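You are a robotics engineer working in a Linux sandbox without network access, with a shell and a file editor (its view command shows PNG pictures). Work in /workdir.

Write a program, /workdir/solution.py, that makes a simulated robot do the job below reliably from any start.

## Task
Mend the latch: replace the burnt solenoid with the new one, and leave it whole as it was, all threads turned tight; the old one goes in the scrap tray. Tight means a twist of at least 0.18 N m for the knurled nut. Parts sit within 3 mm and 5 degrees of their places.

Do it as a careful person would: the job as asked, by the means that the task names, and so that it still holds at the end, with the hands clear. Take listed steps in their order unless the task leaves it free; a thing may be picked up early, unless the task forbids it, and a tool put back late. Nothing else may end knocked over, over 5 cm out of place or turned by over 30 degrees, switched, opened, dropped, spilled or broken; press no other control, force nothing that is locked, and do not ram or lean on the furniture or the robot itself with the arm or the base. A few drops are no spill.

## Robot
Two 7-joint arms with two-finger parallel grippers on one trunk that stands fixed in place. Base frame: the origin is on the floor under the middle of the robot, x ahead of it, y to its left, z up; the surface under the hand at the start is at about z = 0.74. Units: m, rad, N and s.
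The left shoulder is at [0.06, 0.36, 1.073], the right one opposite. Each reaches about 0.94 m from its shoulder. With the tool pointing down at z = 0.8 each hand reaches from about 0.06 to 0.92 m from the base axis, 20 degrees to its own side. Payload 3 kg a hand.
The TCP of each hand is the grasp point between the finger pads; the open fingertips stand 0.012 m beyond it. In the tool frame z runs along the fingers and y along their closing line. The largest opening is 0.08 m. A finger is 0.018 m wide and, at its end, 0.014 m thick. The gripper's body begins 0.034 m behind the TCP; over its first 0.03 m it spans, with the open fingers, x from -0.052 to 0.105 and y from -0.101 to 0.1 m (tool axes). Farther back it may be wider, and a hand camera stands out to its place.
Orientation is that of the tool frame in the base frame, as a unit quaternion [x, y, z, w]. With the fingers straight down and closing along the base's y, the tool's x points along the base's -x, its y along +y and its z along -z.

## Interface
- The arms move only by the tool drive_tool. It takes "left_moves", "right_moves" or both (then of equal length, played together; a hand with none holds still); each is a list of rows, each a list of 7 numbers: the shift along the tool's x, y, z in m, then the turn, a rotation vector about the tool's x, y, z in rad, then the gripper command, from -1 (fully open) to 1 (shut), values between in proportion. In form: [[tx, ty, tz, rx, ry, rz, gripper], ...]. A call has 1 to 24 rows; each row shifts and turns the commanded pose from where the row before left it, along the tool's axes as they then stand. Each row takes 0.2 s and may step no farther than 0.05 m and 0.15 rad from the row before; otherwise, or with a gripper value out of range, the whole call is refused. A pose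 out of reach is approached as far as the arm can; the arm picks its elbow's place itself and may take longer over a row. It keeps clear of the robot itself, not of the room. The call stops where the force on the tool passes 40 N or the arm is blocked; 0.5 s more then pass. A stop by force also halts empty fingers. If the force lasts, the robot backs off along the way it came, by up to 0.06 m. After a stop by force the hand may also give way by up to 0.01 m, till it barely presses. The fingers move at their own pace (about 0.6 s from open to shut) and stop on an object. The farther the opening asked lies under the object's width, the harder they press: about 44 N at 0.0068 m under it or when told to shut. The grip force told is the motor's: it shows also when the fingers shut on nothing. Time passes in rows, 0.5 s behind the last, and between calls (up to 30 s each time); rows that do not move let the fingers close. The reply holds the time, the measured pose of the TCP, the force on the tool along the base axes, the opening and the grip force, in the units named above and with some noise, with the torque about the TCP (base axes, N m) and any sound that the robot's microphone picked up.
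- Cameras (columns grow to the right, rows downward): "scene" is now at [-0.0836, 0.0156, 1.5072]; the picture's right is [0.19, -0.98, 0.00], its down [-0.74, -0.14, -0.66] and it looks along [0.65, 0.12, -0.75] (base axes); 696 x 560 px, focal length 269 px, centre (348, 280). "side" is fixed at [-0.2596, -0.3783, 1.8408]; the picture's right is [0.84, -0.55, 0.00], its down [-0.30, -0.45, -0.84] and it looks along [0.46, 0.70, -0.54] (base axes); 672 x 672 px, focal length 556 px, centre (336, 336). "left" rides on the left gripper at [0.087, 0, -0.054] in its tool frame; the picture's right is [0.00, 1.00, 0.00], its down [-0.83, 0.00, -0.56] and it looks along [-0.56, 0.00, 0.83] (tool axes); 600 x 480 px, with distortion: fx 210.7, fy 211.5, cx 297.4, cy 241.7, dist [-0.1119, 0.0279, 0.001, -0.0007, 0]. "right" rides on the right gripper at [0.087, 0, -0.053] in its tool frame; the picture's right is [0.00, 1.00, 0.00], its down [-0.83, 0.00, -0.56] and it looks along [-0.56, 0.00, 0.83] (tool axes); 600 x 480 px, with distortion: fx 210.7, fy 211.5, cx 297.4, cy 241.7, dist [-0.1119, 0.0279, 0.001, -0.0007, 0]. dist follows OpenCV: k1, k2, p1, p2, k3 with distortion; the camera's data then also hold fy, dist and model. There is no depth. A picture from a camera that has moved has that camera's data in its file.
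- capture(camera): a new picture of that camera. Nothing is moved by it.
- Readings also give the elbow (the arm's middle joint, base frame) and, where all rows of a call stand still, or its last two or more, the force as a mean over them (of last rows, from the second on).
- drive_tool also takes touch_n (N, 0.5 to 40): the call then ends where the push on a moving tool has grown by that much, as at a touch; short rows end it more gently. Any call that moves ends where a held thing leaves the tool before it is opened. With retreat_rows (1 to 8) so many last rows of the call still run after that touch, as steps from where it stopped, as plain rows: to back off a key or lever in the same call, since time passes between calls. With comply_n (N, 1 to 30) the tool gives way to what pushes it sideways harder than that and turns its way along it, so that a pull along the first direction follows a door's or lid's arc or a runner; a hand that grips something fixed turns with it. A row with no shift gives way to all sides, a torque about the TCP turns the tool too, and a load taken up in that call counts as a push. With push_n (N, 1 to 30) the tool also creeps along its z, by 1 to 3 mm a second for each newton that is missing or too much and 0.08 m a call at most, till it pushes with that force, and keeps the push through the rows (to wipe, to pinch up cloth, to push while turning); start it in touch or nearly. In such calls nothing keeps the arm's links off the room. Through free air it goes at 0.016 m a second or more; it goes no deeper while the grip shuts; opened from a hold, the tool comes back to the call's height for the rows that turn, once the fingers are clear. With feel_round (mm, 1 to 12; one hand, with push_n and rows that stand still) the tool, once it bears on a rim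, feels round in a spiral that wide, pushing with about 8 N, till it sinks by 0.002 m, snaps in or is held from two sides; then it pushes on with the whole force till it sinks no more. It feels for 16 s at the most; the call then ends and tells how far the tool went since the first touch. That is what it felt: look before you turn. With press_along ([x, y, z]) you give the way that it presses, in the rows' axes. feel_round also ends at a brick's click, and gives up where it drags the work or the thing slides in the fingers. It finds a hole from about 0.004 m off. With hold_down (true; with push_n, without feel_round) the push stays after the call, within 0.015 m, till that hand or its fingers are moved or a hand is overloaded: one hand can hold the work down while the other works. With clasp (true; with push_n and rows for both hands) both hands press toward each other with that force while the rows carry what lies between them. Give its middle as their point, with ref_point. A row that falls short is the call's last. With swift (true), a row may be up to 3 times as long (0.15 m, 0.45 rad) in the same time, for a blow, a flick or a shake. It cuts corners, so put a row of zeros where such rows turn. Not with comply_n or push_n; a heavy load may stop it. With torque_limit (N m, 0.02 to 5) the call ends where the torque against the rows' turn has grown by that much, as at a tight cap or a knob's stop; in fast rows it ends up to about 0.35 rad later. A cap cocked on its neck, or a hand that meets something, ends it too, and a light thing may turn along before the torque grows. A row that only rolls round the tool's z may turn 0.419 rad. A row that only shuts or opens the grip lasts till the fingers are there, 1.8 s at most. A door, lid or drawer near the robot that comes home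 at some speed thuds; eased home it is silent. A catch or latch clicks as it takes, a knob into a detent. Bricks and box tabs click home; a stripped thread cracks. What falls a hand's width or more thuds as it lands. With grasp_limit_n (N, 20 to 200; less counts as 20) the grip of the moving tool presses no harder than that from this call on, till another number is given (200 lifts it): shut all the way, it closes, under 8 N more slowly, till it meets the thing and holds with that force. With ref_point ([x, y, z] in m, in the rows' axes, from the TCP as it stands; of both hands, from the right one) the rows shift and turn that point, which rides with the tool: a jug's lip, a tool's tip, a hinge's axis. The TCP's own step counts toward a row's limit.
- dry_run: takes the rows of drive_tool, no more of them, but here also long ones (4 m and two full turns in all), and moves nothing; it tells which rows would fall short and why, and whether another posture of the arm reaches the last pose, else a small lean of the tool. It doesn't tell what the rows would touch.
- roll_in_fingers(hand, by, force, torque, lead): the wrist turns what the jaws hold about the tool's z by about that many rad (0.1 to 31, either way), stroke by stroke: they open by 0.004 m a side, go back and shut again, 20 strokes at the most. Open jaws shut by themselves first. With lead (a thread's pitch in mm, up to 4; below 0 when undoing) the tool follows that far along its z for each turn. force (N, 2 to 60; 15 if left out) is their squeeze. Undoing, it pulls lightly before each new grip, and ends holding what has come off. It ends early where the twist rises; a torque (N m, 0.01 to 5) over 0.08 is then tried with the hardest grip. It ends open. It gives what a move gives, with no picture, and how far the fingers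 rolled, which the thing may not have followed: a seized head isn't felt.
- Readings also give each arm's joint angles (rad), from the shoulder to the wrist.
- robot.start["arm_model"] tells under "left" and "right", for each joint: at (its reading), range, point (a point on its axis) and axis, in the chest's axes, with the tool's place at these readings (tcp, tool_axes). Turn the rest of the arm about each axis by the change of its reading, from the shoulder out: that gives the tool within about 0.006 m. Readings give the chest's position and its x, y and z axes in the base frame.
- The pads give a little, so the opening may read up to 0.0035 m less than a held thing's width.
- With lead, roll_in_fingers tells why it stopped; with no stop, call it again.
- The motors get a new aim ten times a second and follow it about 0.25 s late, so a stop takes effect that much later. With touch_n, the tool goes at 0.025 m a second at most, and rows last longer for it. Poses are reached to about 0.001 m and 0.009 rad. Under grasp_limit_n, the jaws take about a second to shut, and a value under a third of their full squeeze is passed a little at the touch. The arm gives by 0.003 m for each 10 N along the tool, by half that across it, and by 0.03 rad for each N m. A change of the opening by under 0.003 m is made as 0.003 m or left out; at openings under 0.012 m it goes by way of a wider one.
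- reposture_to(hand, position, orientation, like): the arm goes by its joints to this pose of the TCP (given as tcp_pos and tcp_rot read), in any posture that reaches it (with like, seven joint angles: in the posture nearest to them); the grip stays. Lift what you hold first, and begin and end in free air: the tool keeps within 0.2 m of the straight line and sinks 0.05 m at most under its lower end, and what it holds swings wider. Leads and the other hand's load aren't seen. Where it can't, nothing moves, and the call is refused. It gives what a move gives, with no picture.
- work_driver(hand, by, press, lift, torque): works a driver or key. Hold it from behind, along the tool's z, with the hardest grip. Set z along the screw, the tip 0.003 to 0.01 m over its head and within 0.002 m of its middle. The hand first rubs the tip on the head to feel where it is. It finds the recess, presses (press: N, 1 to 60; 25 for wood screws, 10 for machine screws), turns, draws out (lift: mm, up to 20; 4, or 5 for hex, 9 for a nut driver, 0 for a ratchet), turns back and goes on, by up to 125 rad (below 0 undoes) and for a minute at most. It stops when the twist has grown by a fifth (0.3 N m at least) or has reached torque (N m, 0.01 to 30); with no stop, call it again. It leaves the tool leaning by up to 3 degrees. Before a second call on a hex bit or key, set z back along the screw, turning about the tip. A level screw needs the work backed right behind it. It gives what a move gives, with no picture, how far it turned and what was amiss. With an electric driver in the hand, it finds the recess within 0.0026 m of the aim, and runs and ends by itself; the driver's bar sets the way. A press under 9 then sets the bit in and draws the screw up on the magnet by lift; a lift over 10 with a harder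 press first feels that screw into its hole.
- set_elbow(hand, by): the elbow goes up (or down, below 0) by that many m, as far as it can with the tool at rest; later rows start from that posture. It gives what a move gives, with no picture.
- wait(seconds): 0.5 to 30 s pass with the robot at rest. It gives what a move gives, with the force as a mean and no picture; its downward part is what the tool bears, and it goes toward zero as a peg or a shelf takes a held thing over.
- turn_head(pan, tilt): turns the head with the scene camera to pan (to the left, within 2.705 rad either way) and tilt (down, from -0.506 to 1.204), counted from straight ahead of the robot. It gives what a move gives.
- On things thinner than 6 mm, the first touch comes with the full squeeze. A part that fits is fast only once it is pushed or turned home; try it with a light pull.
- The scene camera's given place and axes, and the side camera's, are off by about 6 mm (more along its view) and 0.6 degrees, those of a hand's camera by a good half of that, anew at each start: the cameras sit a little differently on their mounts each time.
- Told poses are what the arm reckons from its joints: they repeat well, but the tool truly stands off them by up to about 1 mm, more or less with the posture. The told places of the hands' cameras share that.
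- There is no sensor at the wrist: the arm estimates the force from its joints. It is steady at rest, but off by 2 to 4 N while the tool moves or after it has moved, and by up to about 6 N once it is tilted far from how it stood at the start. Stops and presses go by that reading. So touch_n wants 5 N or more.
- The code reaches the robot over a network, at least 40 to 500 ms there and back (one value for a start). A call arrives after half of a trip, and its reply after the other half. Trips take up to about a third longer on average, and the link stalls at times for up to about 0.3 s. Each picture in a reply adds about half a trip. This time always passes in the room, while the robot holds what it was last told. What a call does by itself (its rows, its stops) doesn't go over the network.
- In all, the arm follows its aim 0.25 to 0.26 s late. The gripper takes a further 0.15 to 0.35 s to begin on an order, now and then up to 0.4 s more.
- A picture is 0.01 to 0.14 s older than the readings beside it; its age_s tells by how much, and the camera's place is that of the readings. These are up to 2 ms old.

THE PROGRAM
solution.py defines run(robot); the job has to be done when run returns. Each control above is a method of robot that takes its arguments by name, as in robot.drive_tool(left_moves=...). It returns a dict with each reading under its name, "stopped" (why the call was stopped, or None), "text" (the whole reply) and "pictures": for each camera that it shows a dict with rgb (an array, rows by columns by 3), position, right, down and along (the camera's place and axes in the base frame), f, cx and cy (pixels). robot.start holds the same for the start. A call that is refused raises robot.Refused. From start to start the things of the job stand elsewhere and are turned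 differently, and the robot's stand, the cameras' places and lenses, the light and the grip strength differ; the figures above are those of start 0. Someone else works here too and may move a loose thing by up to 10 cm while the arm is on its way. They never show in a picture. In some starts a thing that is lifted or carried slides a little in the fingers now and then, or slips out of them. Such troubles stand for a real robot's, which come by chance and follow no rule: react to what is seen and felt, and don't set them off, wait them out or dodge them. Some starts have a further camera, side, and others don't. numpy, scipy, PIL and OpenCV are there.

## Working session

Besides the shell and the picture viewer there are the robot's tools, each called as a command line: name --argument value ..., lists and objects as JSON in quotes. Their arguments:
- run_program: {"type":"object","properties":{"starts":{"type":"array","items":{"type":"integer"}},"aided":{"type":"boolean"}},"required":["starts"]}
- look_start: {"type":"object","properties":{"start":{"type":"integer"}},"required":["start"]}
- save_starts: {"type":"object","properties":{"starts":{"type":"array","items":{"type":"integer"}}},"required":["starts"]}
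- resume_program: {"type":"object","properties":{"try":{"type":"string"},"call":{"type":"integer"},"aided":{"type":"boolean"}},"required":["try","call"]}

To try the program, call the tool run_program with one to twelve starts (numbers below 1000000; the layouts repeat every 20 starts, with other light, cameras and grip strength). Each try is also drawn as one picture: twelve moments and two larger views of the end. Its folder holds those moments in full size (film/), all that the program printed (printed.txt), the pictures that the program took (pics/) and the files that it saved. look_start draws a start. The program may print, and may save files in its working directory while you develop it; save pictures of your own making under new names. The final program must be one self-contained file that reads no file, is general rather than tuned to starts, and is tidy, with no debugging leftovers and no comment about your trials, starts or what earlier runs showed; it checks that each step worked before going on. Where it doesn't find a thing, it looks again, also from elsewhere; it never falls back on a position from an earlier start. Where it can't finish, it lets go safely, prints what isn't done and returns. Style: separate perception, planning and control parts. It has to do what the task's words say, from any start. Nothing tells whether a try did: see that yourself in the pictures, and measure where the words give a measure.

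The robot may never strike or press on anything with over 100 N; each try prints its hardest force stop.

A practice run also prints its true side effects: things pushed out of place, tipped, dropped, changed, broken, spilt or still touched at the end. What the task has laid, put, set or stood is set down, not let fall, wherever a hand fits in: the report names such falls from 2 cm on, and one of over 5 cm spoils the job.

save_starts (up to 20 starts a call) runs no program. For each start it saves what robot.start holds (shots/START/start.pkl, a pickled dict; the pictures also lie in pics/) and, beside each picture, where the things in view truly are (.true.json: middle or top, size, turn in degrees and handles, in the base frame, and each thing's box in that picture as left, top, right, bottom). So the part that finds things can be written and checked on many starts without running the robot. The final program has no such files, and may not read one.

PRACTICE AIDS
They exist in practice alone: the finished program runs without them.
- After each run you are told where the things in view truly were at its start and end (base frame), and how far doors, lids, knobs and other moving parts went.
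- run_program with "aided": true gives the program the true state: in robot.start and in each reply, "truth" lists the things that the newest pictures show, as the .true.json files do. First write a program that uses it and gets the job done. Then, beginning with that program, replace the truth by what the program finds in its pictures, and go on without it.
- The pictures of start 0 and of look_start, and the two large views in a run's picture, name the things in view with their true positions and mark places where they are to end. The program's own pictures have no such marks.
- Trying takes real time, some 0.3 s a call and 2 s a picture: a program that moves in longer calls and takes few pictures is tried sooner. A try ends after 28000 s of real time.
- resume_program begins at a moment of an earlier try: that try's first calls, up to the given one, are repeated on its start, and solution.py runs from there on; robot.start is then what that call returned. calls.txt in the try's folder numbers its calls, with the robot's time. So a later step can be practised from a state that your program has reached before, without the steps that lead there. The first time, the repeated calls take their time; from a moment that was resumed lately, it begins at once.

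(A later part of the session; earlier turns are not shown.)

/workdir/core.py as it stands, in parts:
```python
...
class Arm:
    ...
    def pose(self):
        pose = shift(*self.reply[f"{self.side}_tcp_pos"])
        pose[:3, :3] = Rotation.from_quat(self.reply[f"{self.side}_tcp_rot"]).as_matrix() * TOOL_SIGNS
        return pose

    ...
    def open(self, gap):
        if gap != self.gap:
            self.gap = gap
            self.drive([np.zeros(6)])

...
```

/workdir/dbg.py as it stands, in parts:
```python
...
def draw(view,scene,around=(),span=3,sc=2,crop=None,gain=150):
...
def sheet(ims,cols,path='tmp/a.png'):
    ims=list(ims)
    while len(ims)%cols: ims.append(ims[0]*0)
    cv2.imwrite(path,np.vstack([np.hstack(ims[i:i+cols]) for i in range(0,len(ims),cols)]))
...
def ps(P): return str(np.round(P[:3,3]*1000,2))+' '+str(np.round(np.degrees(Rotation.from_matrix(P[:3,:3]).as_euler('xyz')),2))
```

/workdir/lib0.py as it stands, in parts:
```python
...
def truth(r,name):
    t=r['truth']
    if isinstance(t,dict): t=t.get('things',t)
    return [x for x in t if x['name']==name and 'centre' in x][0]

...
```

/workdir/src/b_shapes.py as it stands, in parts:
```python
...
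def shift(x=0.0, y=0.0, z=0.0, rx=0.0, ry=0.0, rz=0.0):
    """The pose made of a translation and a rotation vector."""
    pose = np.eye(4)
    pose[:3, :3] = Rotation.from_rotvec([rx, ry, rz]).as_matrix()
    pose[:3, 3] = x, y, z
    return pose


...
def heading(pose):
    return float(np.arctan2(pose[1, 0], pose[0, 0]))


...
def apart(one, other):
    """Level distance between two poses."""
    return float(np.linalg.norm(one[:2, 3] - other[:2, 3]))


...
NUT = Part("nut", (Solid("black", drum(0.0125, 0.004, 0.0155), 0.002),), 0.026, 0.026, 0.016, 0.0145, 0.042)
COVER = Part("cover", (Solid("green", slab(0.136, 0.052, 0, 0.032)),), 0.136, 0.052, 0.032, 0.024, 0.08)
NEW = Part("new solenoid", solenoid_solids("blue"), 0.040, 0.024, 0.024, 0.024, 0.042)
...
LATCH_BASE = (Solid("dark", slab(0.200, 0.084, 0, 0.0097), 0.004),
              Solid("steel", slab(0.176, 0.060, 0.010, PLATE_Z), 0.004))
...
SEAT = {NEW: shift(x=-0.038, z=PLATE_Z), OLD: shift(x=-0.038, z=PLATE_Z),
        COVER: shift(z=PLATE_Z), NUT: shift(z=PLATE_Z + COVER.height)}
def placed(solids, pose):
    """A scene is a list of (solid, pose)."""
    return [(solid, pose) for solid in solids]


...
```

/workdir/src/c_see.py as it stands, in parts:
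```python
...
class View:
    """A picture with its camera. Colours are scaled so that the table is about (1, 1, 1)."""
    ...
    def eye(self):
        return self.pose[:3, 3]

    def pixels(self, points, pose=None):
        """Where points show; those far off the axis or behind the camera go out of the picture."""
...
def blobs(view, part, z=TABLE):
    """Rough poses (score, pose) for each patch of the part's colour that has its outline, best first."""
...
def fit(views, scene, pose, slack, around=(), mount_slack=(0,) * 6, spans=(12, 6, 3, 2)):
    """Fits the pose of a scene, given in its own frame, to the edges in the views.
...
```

run_program --starts '[0,1,2,6,8,9,11,13,14,16]' --aided true

```text
start 0: the program ran to its end; ended at 22 s after 20 calls; force stops 0; side effects: none; picture: runs/013_start0/film.png
truly, at the start (base frame, m): solenoid middle [0.657, 0.021, 0.752], turned -125.0 degrees; latch cover middle [0.548, 0.051, 0.769], turned -90.0 degrees; knurled nut middle [0.548, 0.051, 0.793], turned -90.0 degrees; scrap tray top [0.577, 0.231, 0.744], turned -4.0 degrees; leaflet middle [0.946, -0.013, 0.873], turned -91.0 degrees; scrap tray middle [0.577, 0.231, 0.752], turned -4.0 degrees; orange t-shirt middle [0.547, -0.456, 0.763], its own corners (two of the hem, then the upper outer ends) [[0.458, -0.476, 0.742], [0.528, -0.535, 0.755], [0.602, -0.544, 0.751], [0.512, -0.355, 0.741]], the middle of its top edge [0.654, -0.489, 0.754], 24% lying open
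truly, at the end (base frame, m): solenoid middle [0.657, 0.021, 0.752], turned -125.0 degrees; latch cover middle [0.548, 0.051, 0.769], turned -90.0 degrees; knurled nut middle [0.548, 0.051, 0.793], turned -90.0 degrees; scrap tray top [0.577, 0.231, 0.744], turned -4.0 degrees; scrap tray middle [0.577, 0.231, 0.752], turned -4.0 degrees; leaflet middle [0.946, -0.013, 0.873], turned -91.0 degrees
touch [0.5482 0.0515 0.7965] [-0.7, 1.4, 0.6] 16.4
end 21.8

start 1: the program ran to its end; ended at 26 s after 20 calls; force stops 0; side effects: none; picture: runs/013_start1/film.png
truly, at the start (base frame, m): solenoid middle [0.485, -0.136, 0.752], turned 149.0 degrees; latch cover middle [0.398, -0.099, 0.769], turned -90.0 degrees; knurled nut middle [0.398, -0.099, 0.793], turned -90.0 degrees; scrap tray top [0.302, -0.103, 0.744], turned -80.0 degrees; scrap tray middle [0.302, -0.103, 0.752], turned -80.0 degrees; orange t-shirt middle [0.397, -0.606, 0.763], its own corners (two of the hem, then the upper outer ends) [[0.308, -0.626, 0.742], [0.378, -0.685, 0.755], [0.452, -0.694, 0.751], [0.362, -0.505, 0.741]], the middle of its top edge [0.504, -0.639, 0.754], 24% lying open
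truly, at the end (base frame, m): solenoid middle [0.485, -0.136, 0.752], turned 149.0 degrees; latch cover middle [0.398, -0.099, 0.769], turned -90.0 degrees; knurled nut middle [0.398, -0.099, 0.793], turned -90.0 degrees; scrap tray top [0.302, -0.103, 0.744], turned -80.0 degrees; scrap tray middle [0.302, -0.103, 0.752], turned -80.0 degrees; leaflet middle [0.755, -0.195, 0.873], turned -102.0 degrees
touch [ 0.3979 -0.0988  0.7975] [-2.3, -0.7, 0.4] 18.8
end 25.9

start 2: the program ran to its end; ended at 32 s after 20 calls; force stops 0; side effects: none; picture: runs/013_start2/film.png
truly, at the start (base frame, m): solenoid middle [0.468, -0.105, 0.752], turned 164.0 degrees; latch cover middle [0.398, 0.051, 0.769], turned -90.0 degrees; knurled nut middle [0.398, 0.051, 0.793], turned -90.0 degrees; scrap tray top [0.377, 0.203, 0.744], turned 14.0 degrees; leaflet middle [0.678, -0.055, 0.873], turned -71.0 degrees; scrap tray middle [0.377, 0.203, 0.752], turned 14.0 degrees; orange t-shirt middle [0.397, -0.456, 0.763], its own corners (two of the hem, then the upper outer ends) [[0.308, -0.476, 0.742], [0.378, -0.535, 0.755], [0.452, -0.544, 0.751], [0.362, -0.355, 0.741]], the middle of its top edge [0.504, -0.489, 0.754], 24% lying open
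truly, at the end (base frame, m): solenoid middle [0.468, -0.105, 0.752], turned 164.0 degrees; latch cover middle [0.398, 0.051, 0.769], turned -90.0 degrees; knurled nut middle [0.398, 0.051, 0.793], turned -90.0 degrees; scrap tray top [0.377, 0.203, 0.744], turned 14.0 degrees; leaflet middle [0.678, -0.055, 0.873], turned -71.0 degrees; scrap tray middle [0.377, 0.203, 0.752], turned 14.0 degrees; orange t-shirt middle [0.397, -0.456, 0.763], its own corners (two of the hem, then the upper outer ends) [[0.308, -0.476, 0.742], [0.378, -0.535, 0.755], [0.452, -0.544, 0.751], [0.362, -0.355, 0.741]], the middle of its top edge [0.504, -0.489, 0.754], 24% lying open
touch [0.3985 0.0514 0.7973] [2.8, -0.9, 3.6] 22.8
end 31.7

start 6: the program ran to its end; ended at 29 s after 20 calls; force stops 0; side effects: none; picture: runs/013_start6/film.png
truly, at the start (base frame, m): solenoid middle [0.374, -0.065, 0.752], turned -28.0 degrees; latch cover middle [0.448, -0.049, 0.769], turned -90.0 degrees; knurled nut middle [0.448, -0.049, 0.793], turned -90.0 degrees; scrap tray top [0.434, 0.143, 0.744], turned -14.0 degrees; leaflet middle [0.848, -0.118, 0.873], turned -98.0 degrees; scrap tray middle [0.434, 0.143, 0.752], turned -14.0 degrees
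truly, at the end (base frame, m): solenoid middle [0.374, -0.065, 0.752], turned -28.0 degrees; latch cover middle [0.448, -0.049, 0.769], turned -90.0 degrees; knurled nut middle [0.448, -0.049, 0.793], turned -90.0 degrees; scrap tray top [0.434, 0.143, 0.744], turned -14.0 degrees; scrap tray middle [0.434, 0.143, 0.752], turned -14.0 degrees
touch [ 0.4475 -0.0488  0.7974] [-0.3, -1.1, 1.4] 20.8
end 28.6

start 8: the program ran to its end; ended at 25 s after 20 calls; force stops 0; side effects: none; picture: runs/013_start8/film.png
truly, at the start (base frame, m): solenoid middle [0.38, -0.258, 0.752], turned 87.0 degrees; latch cover middle [0.398, -0.049, 0.769], turned -90.0 degrees; knurled nut middle [0.398, -0.049, 0.793], turned -90.0 degrees; scrap tray top [0.403, 0.142, 0.744], turned 5.0 degrees; leaflet middle [0.749, -0.074, 0.873], turned -73.0 degrees; orange t-shirt middle [0.397, -0.556, 0.763], its own corners (two of the hem, then the upper outer ends) [[0.308, -0.576, 0.742], [0.378, -0.635, 0.755], [0.452, -0.644, 0.751], [0.362, -0.455, 0.741]], the middle of its top edge [0.504, -0.589, 0.754], 24% lying open; scrap tray middle [0.403, 0.142, 0.752], turned 5.0 degrees
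truly, at the end (base frame, m): solenoid middle [0.38, -0.258, 0.752], turned 87.0 degrees; latch cover middle [0.398, -0.049, 0.769], turned -90.0 degrees; knurled nut middle [0.398, -0.049, 0.793], turned -90.0 degrees; scrap tray top [0.403, 0.142, 0.744], turned 5.0 degrees; orange t-shirt middle [0.397, -0.556, 0.763], its own corners (two of the hem, then the upper outer ends) [[0.308, -0.576, 0.742], [0.378, -0.635, 0.755], [0.452, -0.644, 0.751], [0.362, -0.455, 0.741]], the middle of its top edge [0.504, -0.589, 0.754], 24% lying open; leaflet middle [0.749, -0.074, 0.873], turned -73.0 degrees; scrap tray middle [0.403, 0.142, 0.752], turned 5.0 degrees
touch [ 0.3989 -0.0488  0.7972] [-1.8, 0.1, 1.0] 19.0
end 25.3

start 9: the program ran to its end; ended at 25 s after 20 calls; force stops 0; side effects: none; picture: runs/013_start9/film.png
truly, at the start (base frame, m): solenoid middle [0.578, 0.034, 0.752], turned 26.0 degrees; latch cover middle [0.498, 0.001, 0.769], turned -90.0 degrees; knurled nut middle [0.498, 0.001, 0.793], turned -90.0 degrees; scrap tray top [0.477, 0.168, 0.744], turned -14.0 degrees; scrap tray middle [0.477, 0.168, 0.752], turned -14.0 degrees; leaflet middle [0.781, -0.051, 0.873], turned -106.0 degrees
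truly, at the end (base frame, m): solenoid middle [0.578, 0.034, 0.752], turned 26.0 degrees; latch cover middle [0.498, 0.001, 0.769], turned -90.0 degrees; knurled nut middle [0.498, 0.001, 0.793], turned -90.0 degrees; scrap tray top [0.477, 0.168, 0.744], turned -14.0 degrees; leaflet middle [0.781, -0.051, 0.873], turned -106.0 degrees; scrap tray middle [0.477, 0.168, 0.752], turned -14.0 degrees
touch [0.4979 0.0008 0.7973] [1.1, 0.5, 1.9] 17.9
end 25.2

start 11: the program ran to its end; ended at 22 s after 20 calls; force stops 0; side effects: none; picture: runs/013_start11/film.png
truly, at the start (base frame, m): solenoid middle [0.33, -0.002, 0.752], turned 58.0 degrees; latch cover middle [0.398, 0.001, 0.769], turned -90.0 degrees; knurled nut middle [0.398, 0.001, 0.793], turned -90.0 degrees; scrap tray top [0.343, 0.176, 0.744], turned -32.0 degrees; leaflet middle [0.667, -0.017, 0.873], turned -74.0 degrees; scrap tray middle [0.343, 0.176, 0.752], turned -32.0 degrees
truly, at the end (base frame, m): solenoid middle [0.33, -0.002, 0.752], turned 58.0 degrees; latch cover middle [0.398, 0.001, 0.769], turned -90.0 degrees; knurled nut middle [0.398, 0.001, 0.793], turned -90.0 degrees; scrap tray top [0.343, 0.176, 0.744], turned -32.0 degrees; scrap tray middle [0.343, 0.176, 0.752], turned -32.0 degrees; leaflet middle [0.667, -0.017, 0.873], turned -74.0 degrees
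touch [3.984e-01 3.000e-04 7.976e-01] [0.4, 0.2, 2.9] 17.2
end 22.3

start 13: the program ran to its end; ended at 25 s after 20 calls; force stops 0; side effects: none; picture: runs/013_start13/film.png
truly, at the start (base frame, m): solenoid middle [0.462, -0.207, 0.752], turned 60.0 degrees; latch cover middle [0.498, 0.051, 0.769], turned -90.0 degrees; knurled nut middle [0.498, 0.051, 0.793], turned -90.0 degrees; scrap tray top [0.507, 0.24, 0.744], turned -4.0 degrees; scrap tray middle [0.507, 0.24, 0.752], turned -4.0 degrees; orange t-shirt middle [0.497, -0.456, 0.763], its own corners (two of the hem, then the upper outer ends) [[0.408, -0.476, 0.742], [0.478, -0.535, 0.755], [0.552, -0.544, 0.751], [0.462, -0.355, 0.741]], the middle of its top edge [0.604, -0.489, 0.754], 24% lying open; leaflet middle [0.841, 0.061, 0.873], turned -82.0 degrees
truly, at the end (base frame, m): solenoid middle [0.462, -0.207, 0.752], turned 60.0 degrees; latch cover middle [0.498, 0.051, 0.769], turned -90.0 degrees; knurled nut middle [0.498, 0.051, 0.793], turned -90.0 degrees; scrap tray top [0.507, 0.24, 0.744], turned -4.0 degrees; orange t-shirt middle [0.497, -0.456, 0.763], its own corners (two of the hem, then the upper outer ends) [[0.408, -0.476, 0.742], [0.478, -0.535, 0.755], [0.552, -0.544, 0.751], [0.462, -0.355, 0.741]], the middle of its top edge [0.604, -0.489, 0.754], 24% lying open; scrap tray middle [0.507, 0.24, 0.752], turned -4.0 degrees
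touch [0.4976 0.0521 0.7978] [-0.2, 1.8, -1.2] 18.4
end 24.6

start 14: the program ran to its end; ended at 27 s after 20 calls; force stops 0; side effects: none; picture: runs/013_start14/film.png
truly, at the start (base frame, m): solenoid middle [0.624, 0.02, 0.752], turned 111.0 degrees; latch cover middle [0.548, -0.049, 0.769], turned -90.0 degrees; knurled nut middle [0.548, -0.049, 0.793], turned -90.0 degrees; scrap tray top [0.568, 0.135, 0.744], turned -20.0 degrees; scrap tray middle [0.568, 0.135, 0.752], turned -20.0 degrees; leaflet middle [0.829, -0.134, 0.873], turned -83.0 degrees; orange t-shirt middle [0.547, -0.556, 0.763], its own corners (two of the hem, then the upper outer ends) [[0.458, -0.576, 0.742], [0.528, -0.635, 0.755], [0.602, -0.644, 0.751], [0.512, -0.455, 0.741]], the middle of its top edge [0.654, -0.589, 0.754], 24% lying open
truly, at the end (base frame, m): solenoid middle [0.624, 0.02, 0.752], turned 111.0 degrees; latch cover middle [0.548, -0.049, 0.769], turned -90.0 degrees; knurled nut middle [0.548, -0.049, 0.793], turned -90.0 degrees; scrap tray top [0.568, 0.135, 0.744], turned -20.0 degrees; scrap tray middle [0.568, 0.135, 0.752], turned -20.0 degrees; leaflet middle [0.829, -0.134, 0.873], turned -83.0 degrees
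touch [ 0.5476 -0.0492  0.7973] [1.5, -1.7, 1.5] 19.8
end 26.6

start 16: the program ran to its end; ended at 23 s after 20 calls; force stops 0; side effects: none; picture: runs/013_start16/film.png
truly, at the start (base frame, m): solenoid middle [0.443, -0.136, 0.752], turned 105.0 degrees; latch cover middle [0.448, 0.001, 0.769], turned -90.0 degrees; knurled nut middle [0.448, 0.001, 0.793], turned -90.0 degrees; scrap tray top [0.408, 0.146, 0.744], turned -2.0 degrees; scrap tray middle [0.408, 0.146, 0.752], turned -2.0 degrees; leaflet middle [0.766, 0.011, 0.873], turned -82.0 degrees; orange t-shirt middle [0.447, -0.506, 0.763], its own corners (two of the hem, then the upper outer ends) [[0.358, -0.526, 0.742], [0.428, -0.585, 0.755], [0.502, -0.594, 0.751], [0.412, -0.405, 0.741]], the middle of its top edge [0.554, -0.539, 0.754], 24% lying open
truly, at the end (base frame, m): solenoid middle [0.443, -0.136, 0.752], turned 105.0 degrees; latch cover middle [0.448, 0.001, 0.769], turned -90.0 degrees; knurled nut middle [0.448, 0.001, 0.793], turned -90.0 degrees; scrap tray top [0.408, 0.146, 0.744], turned -2.0 degrees; scrap tray middle [0.408, 0.146, 0.752], turned -2.0 degrees; leaflet middle [0.766, 0.011, 0.873], turned -82.0 degrees; orange t-shirt middle [0.447, -0.506, 0.763], its own corners (two of the hem, then the upper outer ends) [[0.358, -0.526, 0.742], [0.428, -0.585, 0.755], [0.502, -0.594, 0.751], [0.412, -0.405, 0.741]], the middle of its top edge [0.554, -0.539, 0.754], 24% lying open
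touch [4.482e-01 2.000e-04 7.972e-01] [-0.1, -0.1, 0.4] 18.0
end 23.4
```

```bash
cd /workdir; cat >> dbg.py <<'E'
def load(run,s): return pickle.load(open(f'runs/{run}_start{s}/data.pkl','rb'))
def mk(d,mount=np.eye(4)):
    v=View(d['pic'],mount,d['c2h'],d['opening']);v.truth={x['name']:x for x in (d.get('truth') or []) if 'centre' in x};return v
def true_pose(T,z=None):
    c=np.array(T['centre'],float);a=np.radians(T['yaw'])
    if 'solenoid' in T['name']: c[:2]+=0.006*np.array([np.cos(a),np.sin(a)]);a+=np.pi
    return shift(c[0],c[1],T['foot_top_z'][0] if z is None else z,rz=a)
E
cat > t5.py <<'E'
from dbg import *
import time
np.set_printoptions(suppress=True,linewidth=200)
closed=placed(LATCH_BASE,np.eye(4))+placed(COVER.solids,SEAT[COVER])+placed(NUT.solids,SEAT[NUT])
ims=[];MM={}
for s in (0,1,2,6,8,9,11,13,14,16):
    D=load('013',s);vs=[mk(D[k]) for k in('cal90','cal180','cal0','survey')]
    T=true_pose(vs[0].truth['latch cover'],0.74)@shift(rz=np.pi)
    dz=D['touch'][2,3]-0.797
    p0=shift(0.004,-0.004,dz)@T@shift(rz=0.02)
    f=fit(vs,closed,p0,(0.01,0.01,0,0,0,0.05),mount_slack=(0.004,)*3+(0.007,)*3,spans=(20,12,6,3,2,2))
    MM[s]=(f.pose,f.mount)
    print(s,'latch',ps(np.linalg.inv(T)@f.pose),'mount',ps(f.mount),round(f.support,2))
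    o=''
    for k in ('cal0','cal180','cal90','low'):
        g=fit([mk(D[k],f.mount)],closed,f.pose,(0.003,0.003,0.003,0,0,0.02),spans=(4,2,2));e=np.linalg.inv(f.pose)@g.pose
        o+=f' {k} {np.round(e[:3,3]*1000,2)} {np.degrees(heading(e)):.2f} {g.support:.2f}'
    print('   ',o);o=''
    for k in ('sol_top','sol_pre'):
        if k not in D: continue
        v=mk(D[k],f.mount);S=true_pose(v.truth['solenoid']);b=[x for x in blobs(v,NEW) if apart(x[1],S)<0.03][0]
        g=fit([v],placed(NEW.solids,np.eye(4)),b[1],(0.01,0.01,0,0,0,0.2),around=[(a,f.pose@p) for a,p in closed]);e=np.linalg.inv(S)@g.pose
        o+=f' {k} {b[0]:.2f} {np.round(e[:2,3]*1000,2)} {(np.degrees(heading(e))+90)%180-90:.2f} {g.support:.2f}'
        u=v.pixels(g.pose[None,:3,3])[0].astype(int);u=np.clip(u,70,400)
        ims.append(draw(v,placed(NEW.solids,g.pose),sc=2,crop=(u[0]-70,u[1]-70,u[0]+70,u[1]+70)))
    print('   ',o)
pickle.dump(MM,open('tmp/mm.pkl','wb'))
sheet(ims,6)
sheet([draw(mk(load('013',s)['survey']),[],sc=1) for s in (0,1,2,6,8,9,11,13,14)],3,'tmp/b.png')
E
python3 t5.py
```

```text
0 latch [ 0.48  0.69 -0.5 ] [0.  0.  0.2] mount [ 1.49 -1.58 -1.58] [-0.18  0.25  0.09] 0.92
     cal0 [ 0.04 -0.21 -0.8 ] 0.13 1.00 cal180 [ 0.01 -0.06  0.18] -0.09 0.77 cal90 [-0.03 -0.04  0.41] -0.04 1.00 low [-0.08  0.03  0.55] -0.11 0.95
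     sol_top 0.94 [1.03 0.51] -0.20 0.89 sol_pre 0.76 [0.91 0.88] 0.25 0.98
1 latch [-0.5   0.47  0.5 ] [0.  0.  0.1] mount [-0.97 -0.66  0.83] [0.07 0.07 0.22] 0.85
     cal0 [ 0.23 -0.1  -0.21] -0.01 0.97 cal180 [ 0.04  0.32 -0.02] 0.07 0.67 cal90 [-0.19 -0.07  0.04] -0.04 0.90 low [-0.23  0.18  0.1 ] -0.00 0.81
     sol_top 0.94 [ 0.19 -0.27] 1.02 0.67 sol_pre 0.79 [-1.36 -0.71] 0.44 1.00
2 latch [-0.19 -1.    0.3 ] [ 0.    0.   -0.17] mount [ 1.45  1.31 -2.71] [-0.02  0.06  0.19] 0.92
     cal0 [-0.14 -0.18 -0.19] 0.12 0.98 cal180 [ 0.11 -0.03 -0.05] -0.02 0.78 cal90 [-0.07  0.1   0.15] 0.04 0.98 low [-0.27 -0.12  0.42] 0.08 0.97
     sol_top 0.93 [ 0.4  -0.08] -0.87 0.92 sol_pre 0.80 [-0.04  0.53] 0.02 1.00
6 latch [ 0.74 -0.15  0.4 ] [ 0.    0.   -0.28] mount [-0.23 -0.2   1.72] [-0.02 -0.18  0.46] 0.93
     cal0 [ 0.02 -0.24 -0.34] 0.09 1.00 cal180 [ 0.14  0.16 -0.22] 0.02 0.79 cal90 [-0.18  0.05  0.26] -0.00 0.98 low [ 0.18 -0.12  0.6 ] 0.03 0.95
     sol_top 0.91 [ 1.3  -0.54] -0.45 0.93 sol_pre 0.80 [ 1.87 -0.66] -0.27 1.00
8 latch [-0.85 -0.63  0.2 ] [ 0.  0. -0.] mount [1.27 1.46 2.71] [-0.16 -0.24  0.26] 0.9
     cal0 [-0.01 -0.21 -0.52] 0.04 1.00 cal180 [0.07 0.02 0.02] 0.05 0.70 cal90 [-0.08  0.01  0.15] -0.02 0.92 low [-0.17 -0.13  0.57] -0.03 0.87
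     sol_top 0.92 [0.31 0.81] 0.39 0.83 sol_pre 0.80 [-0.24  1.01] 1.21 0.98
9 latch [-0.27  0.91  0.3 ] [ 0.    0.   -0.11] mount [ 0.44  0.95 -1.  ] [ 0.13 -0.22 -0.18] 0.93
     cal0 [ 0.12 -0.19 -0.44] 0.03 1.00 cal180 [ 0.09  0.28 -0.2 ] 0.14 0.72 cal90 [-0.22 -0.02  0.33] -0.05 0.99 low [0.08 0.18 0.39] 0.02 0.96
     sol_top 0.93 [ 0.83 -0.06] -0.35 0.80 sol_pre 0.78 [-0.21  0.53] -0.05 1.00
11 latch [ 0.02 -0.66  0.6 ] [0.   0.   0.07] mount [ 2.1  -0.94  1.53] [-0.41  0.08  0.35] 0.94
     cal0 [-0.13 -0.17 -0.33] 0.09 0.99 cal180 [ 0.05 -0.05 -0.03] -0.02 0.81 cal90 [-0.01  0.07  0.27] 0.01 0.98 low [-0.18  0.14  0.6 ] 0.07 0.95
     sol_top 0.93 [-0.54  0.83] -0.59 0.85 sol_pre 0.77 [-1.48  0.76] -0.61 0.99
13 latch [0.07 0.4  0.8 ] [0.   0.   0.15] mount [ 1.69  0.92 -3.43] [ 0.05 -0.11 -0.05] 0.95
     cal0 [ 0.03 -0.25 -0.62] 0.01 1.00 cal180 [ 0.06  0.09 -0.08] 0.06 0.80 cal90 [-0.18  0.05  0.46] -0.01 0.99 low [-0.16  0.07  0.78] -0.02 0.90
     sol_top 0.93 [0.56 0.66] -0.95 0.86 sol_pre 0.80 [0.  0.6] -0.11 1.00
14 latch [-0.45  0.48  0.3 ] [ 0.    0.   -0.15] mount [ 0.07 -0.45  3.24] [-0.16 -0.27  0.15] 0.93
     cal0 [ 0.08 -0.17 -0.5 ] 0.02 1.00 cal180 [ 0.06  0.18 -0.18] 0.08 0.78 cal90 [-0.07 -0.03  0.4 ] -0.04 0.99 low [-0.12  0.12  0.47] -0.09 0.94
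     sol_top 0.93 [ 0.53 -1.08] -1.63 0.72 sol_pre 0.80 [-0.34 -1.  ] -0.67 1.00
16 latch [0.39 0.33 0.2 ] [0.   0.   0.05] mount [  1.27  -0.46 -13.13] [-0.08  0.18  0.27] 0.92
     cal0 [-0.   -0.22 -0.51] 0.01 0.96 cal180 [ 0.01  0.15 -0.22] 0.03 0.79 cal90 [-0.16  0.08  0.64] 0.03 0.99 low [-0.19  0.06  0.72] 0.07 0.95
     sol_top 0.94 [-0.37 -0.42] -0.40 0.99 sol_pre 0.78 [-0.58 -0.48] 0.09 1.00
```

View /workdir/tmp/a.png

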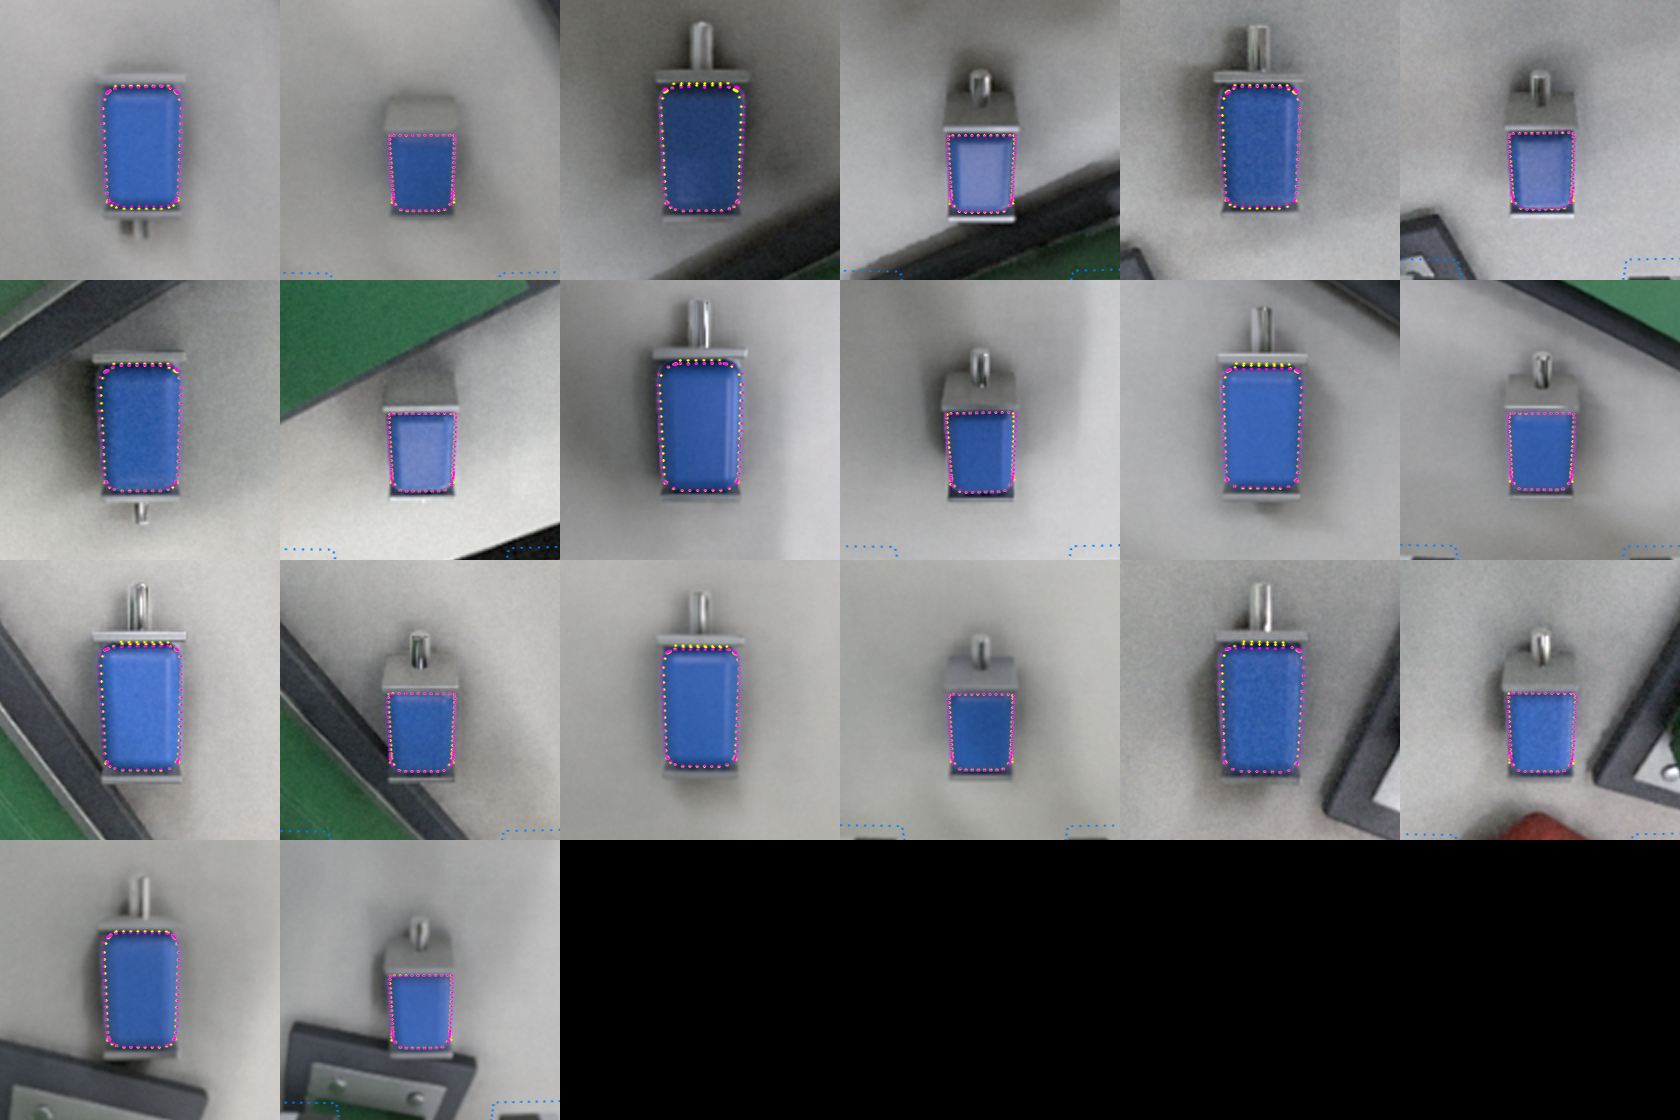

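View /workdir/tmp/b.png

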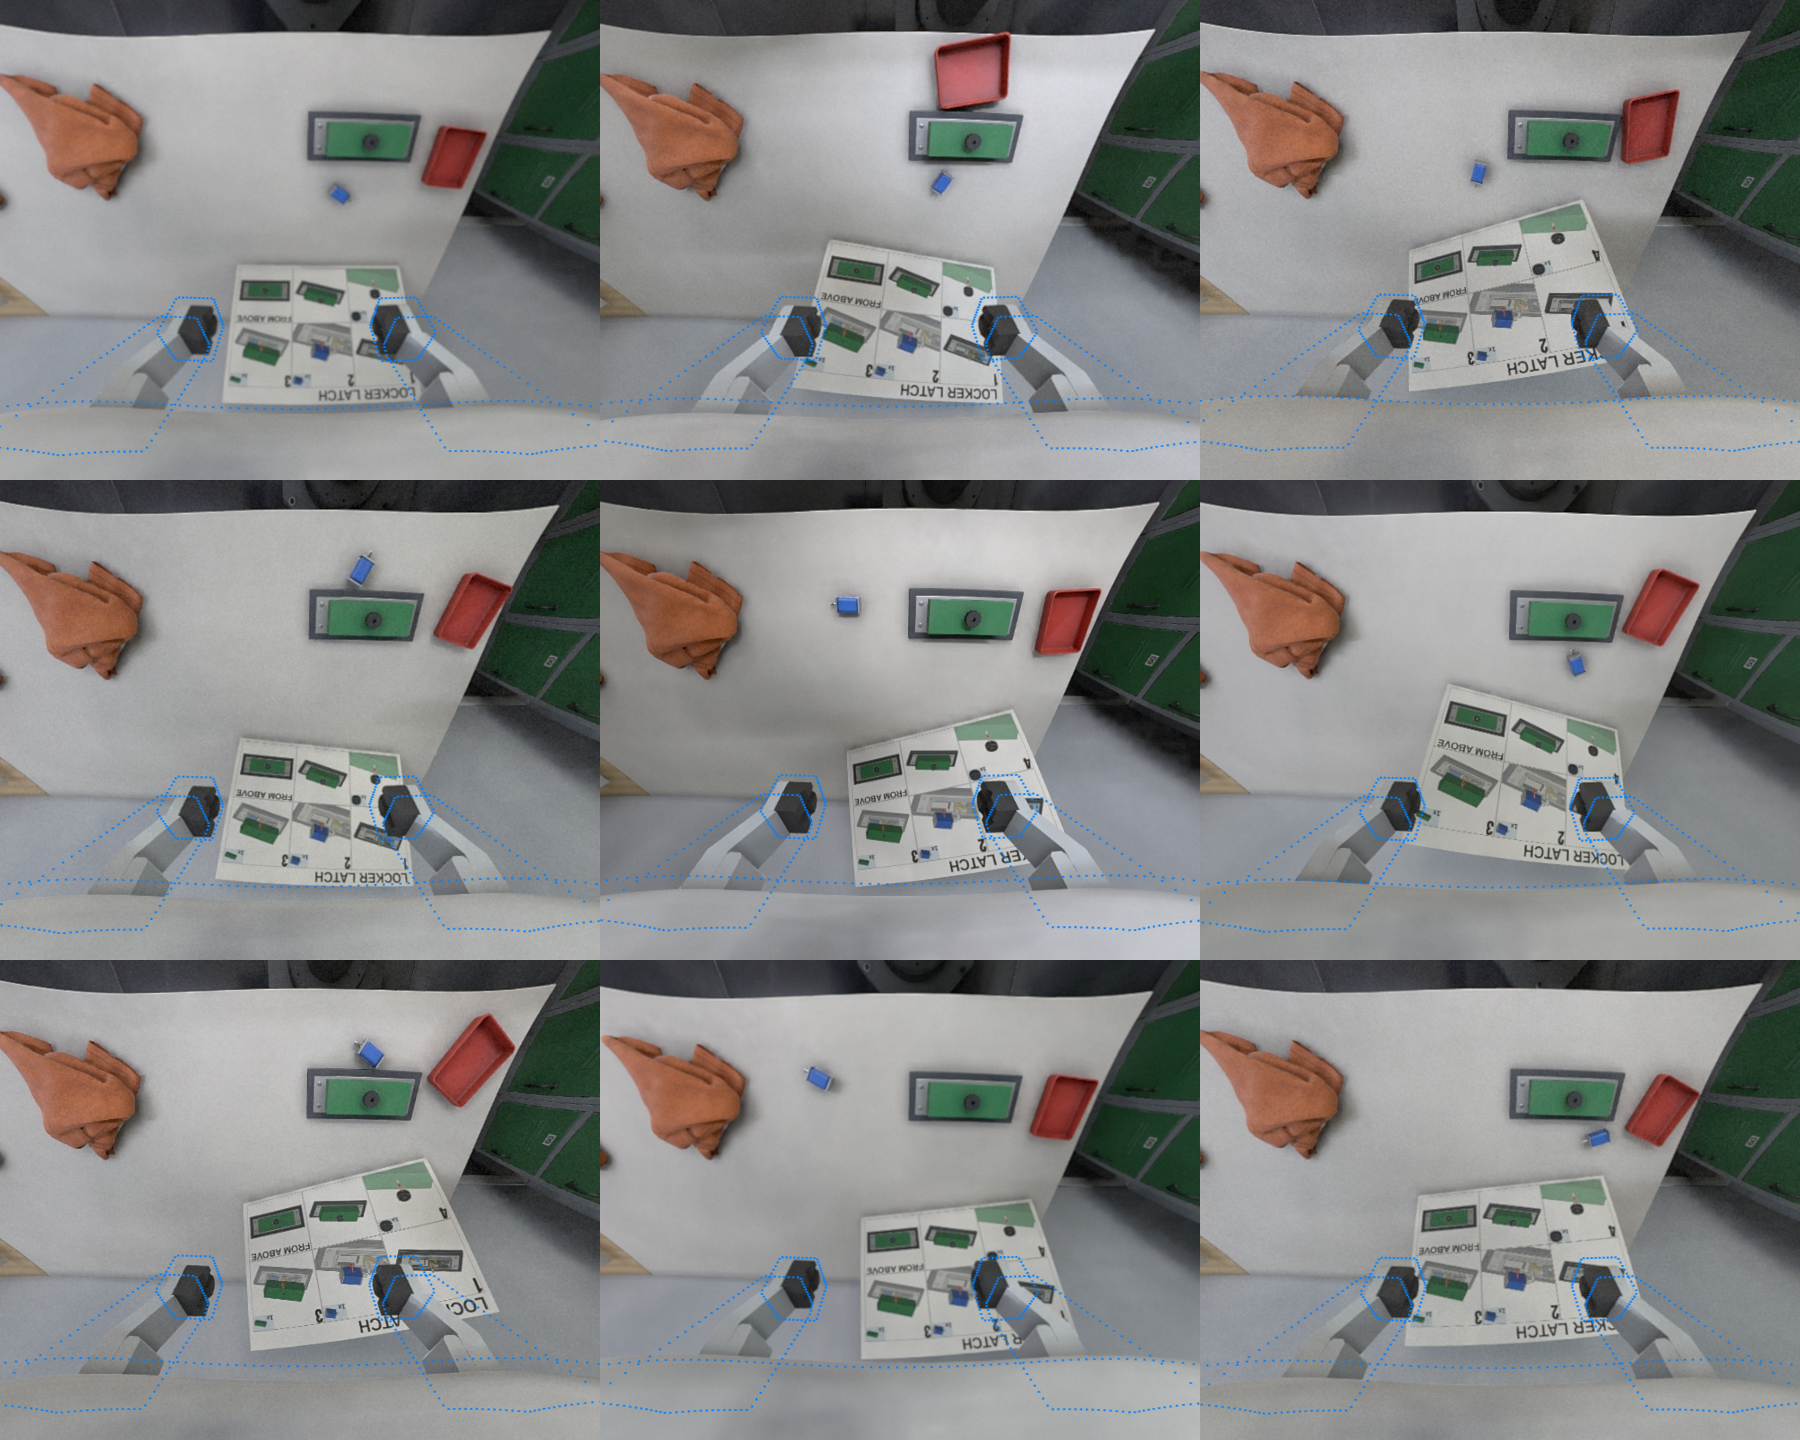

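```bash
cd /workdir; cat > t6.py <<'E'
from dbg import *
closed=placed(LATCH_BASE,np.eye(4))+placed(COVER.solids,SEAT[COVER])+placed(NUT.solids,SEAT[NUT])
MM=pickle.load(open('tmp/mm.pkl','rb'));ims=[]
for s,k in ((1,'cal180'),(9,'cal180'),(1,'cal90'),(9,'low')):
    D=load('013',s);P,M=MM[s];v=mk(D[k],M)
    ims.append(draw(v,[(a,P@p) for a,p in closed],sc=3,crop=(140,130,460,380),span=2))
sheet(ims,2)
E
python3 t6.py
```

```text
(no output)
```

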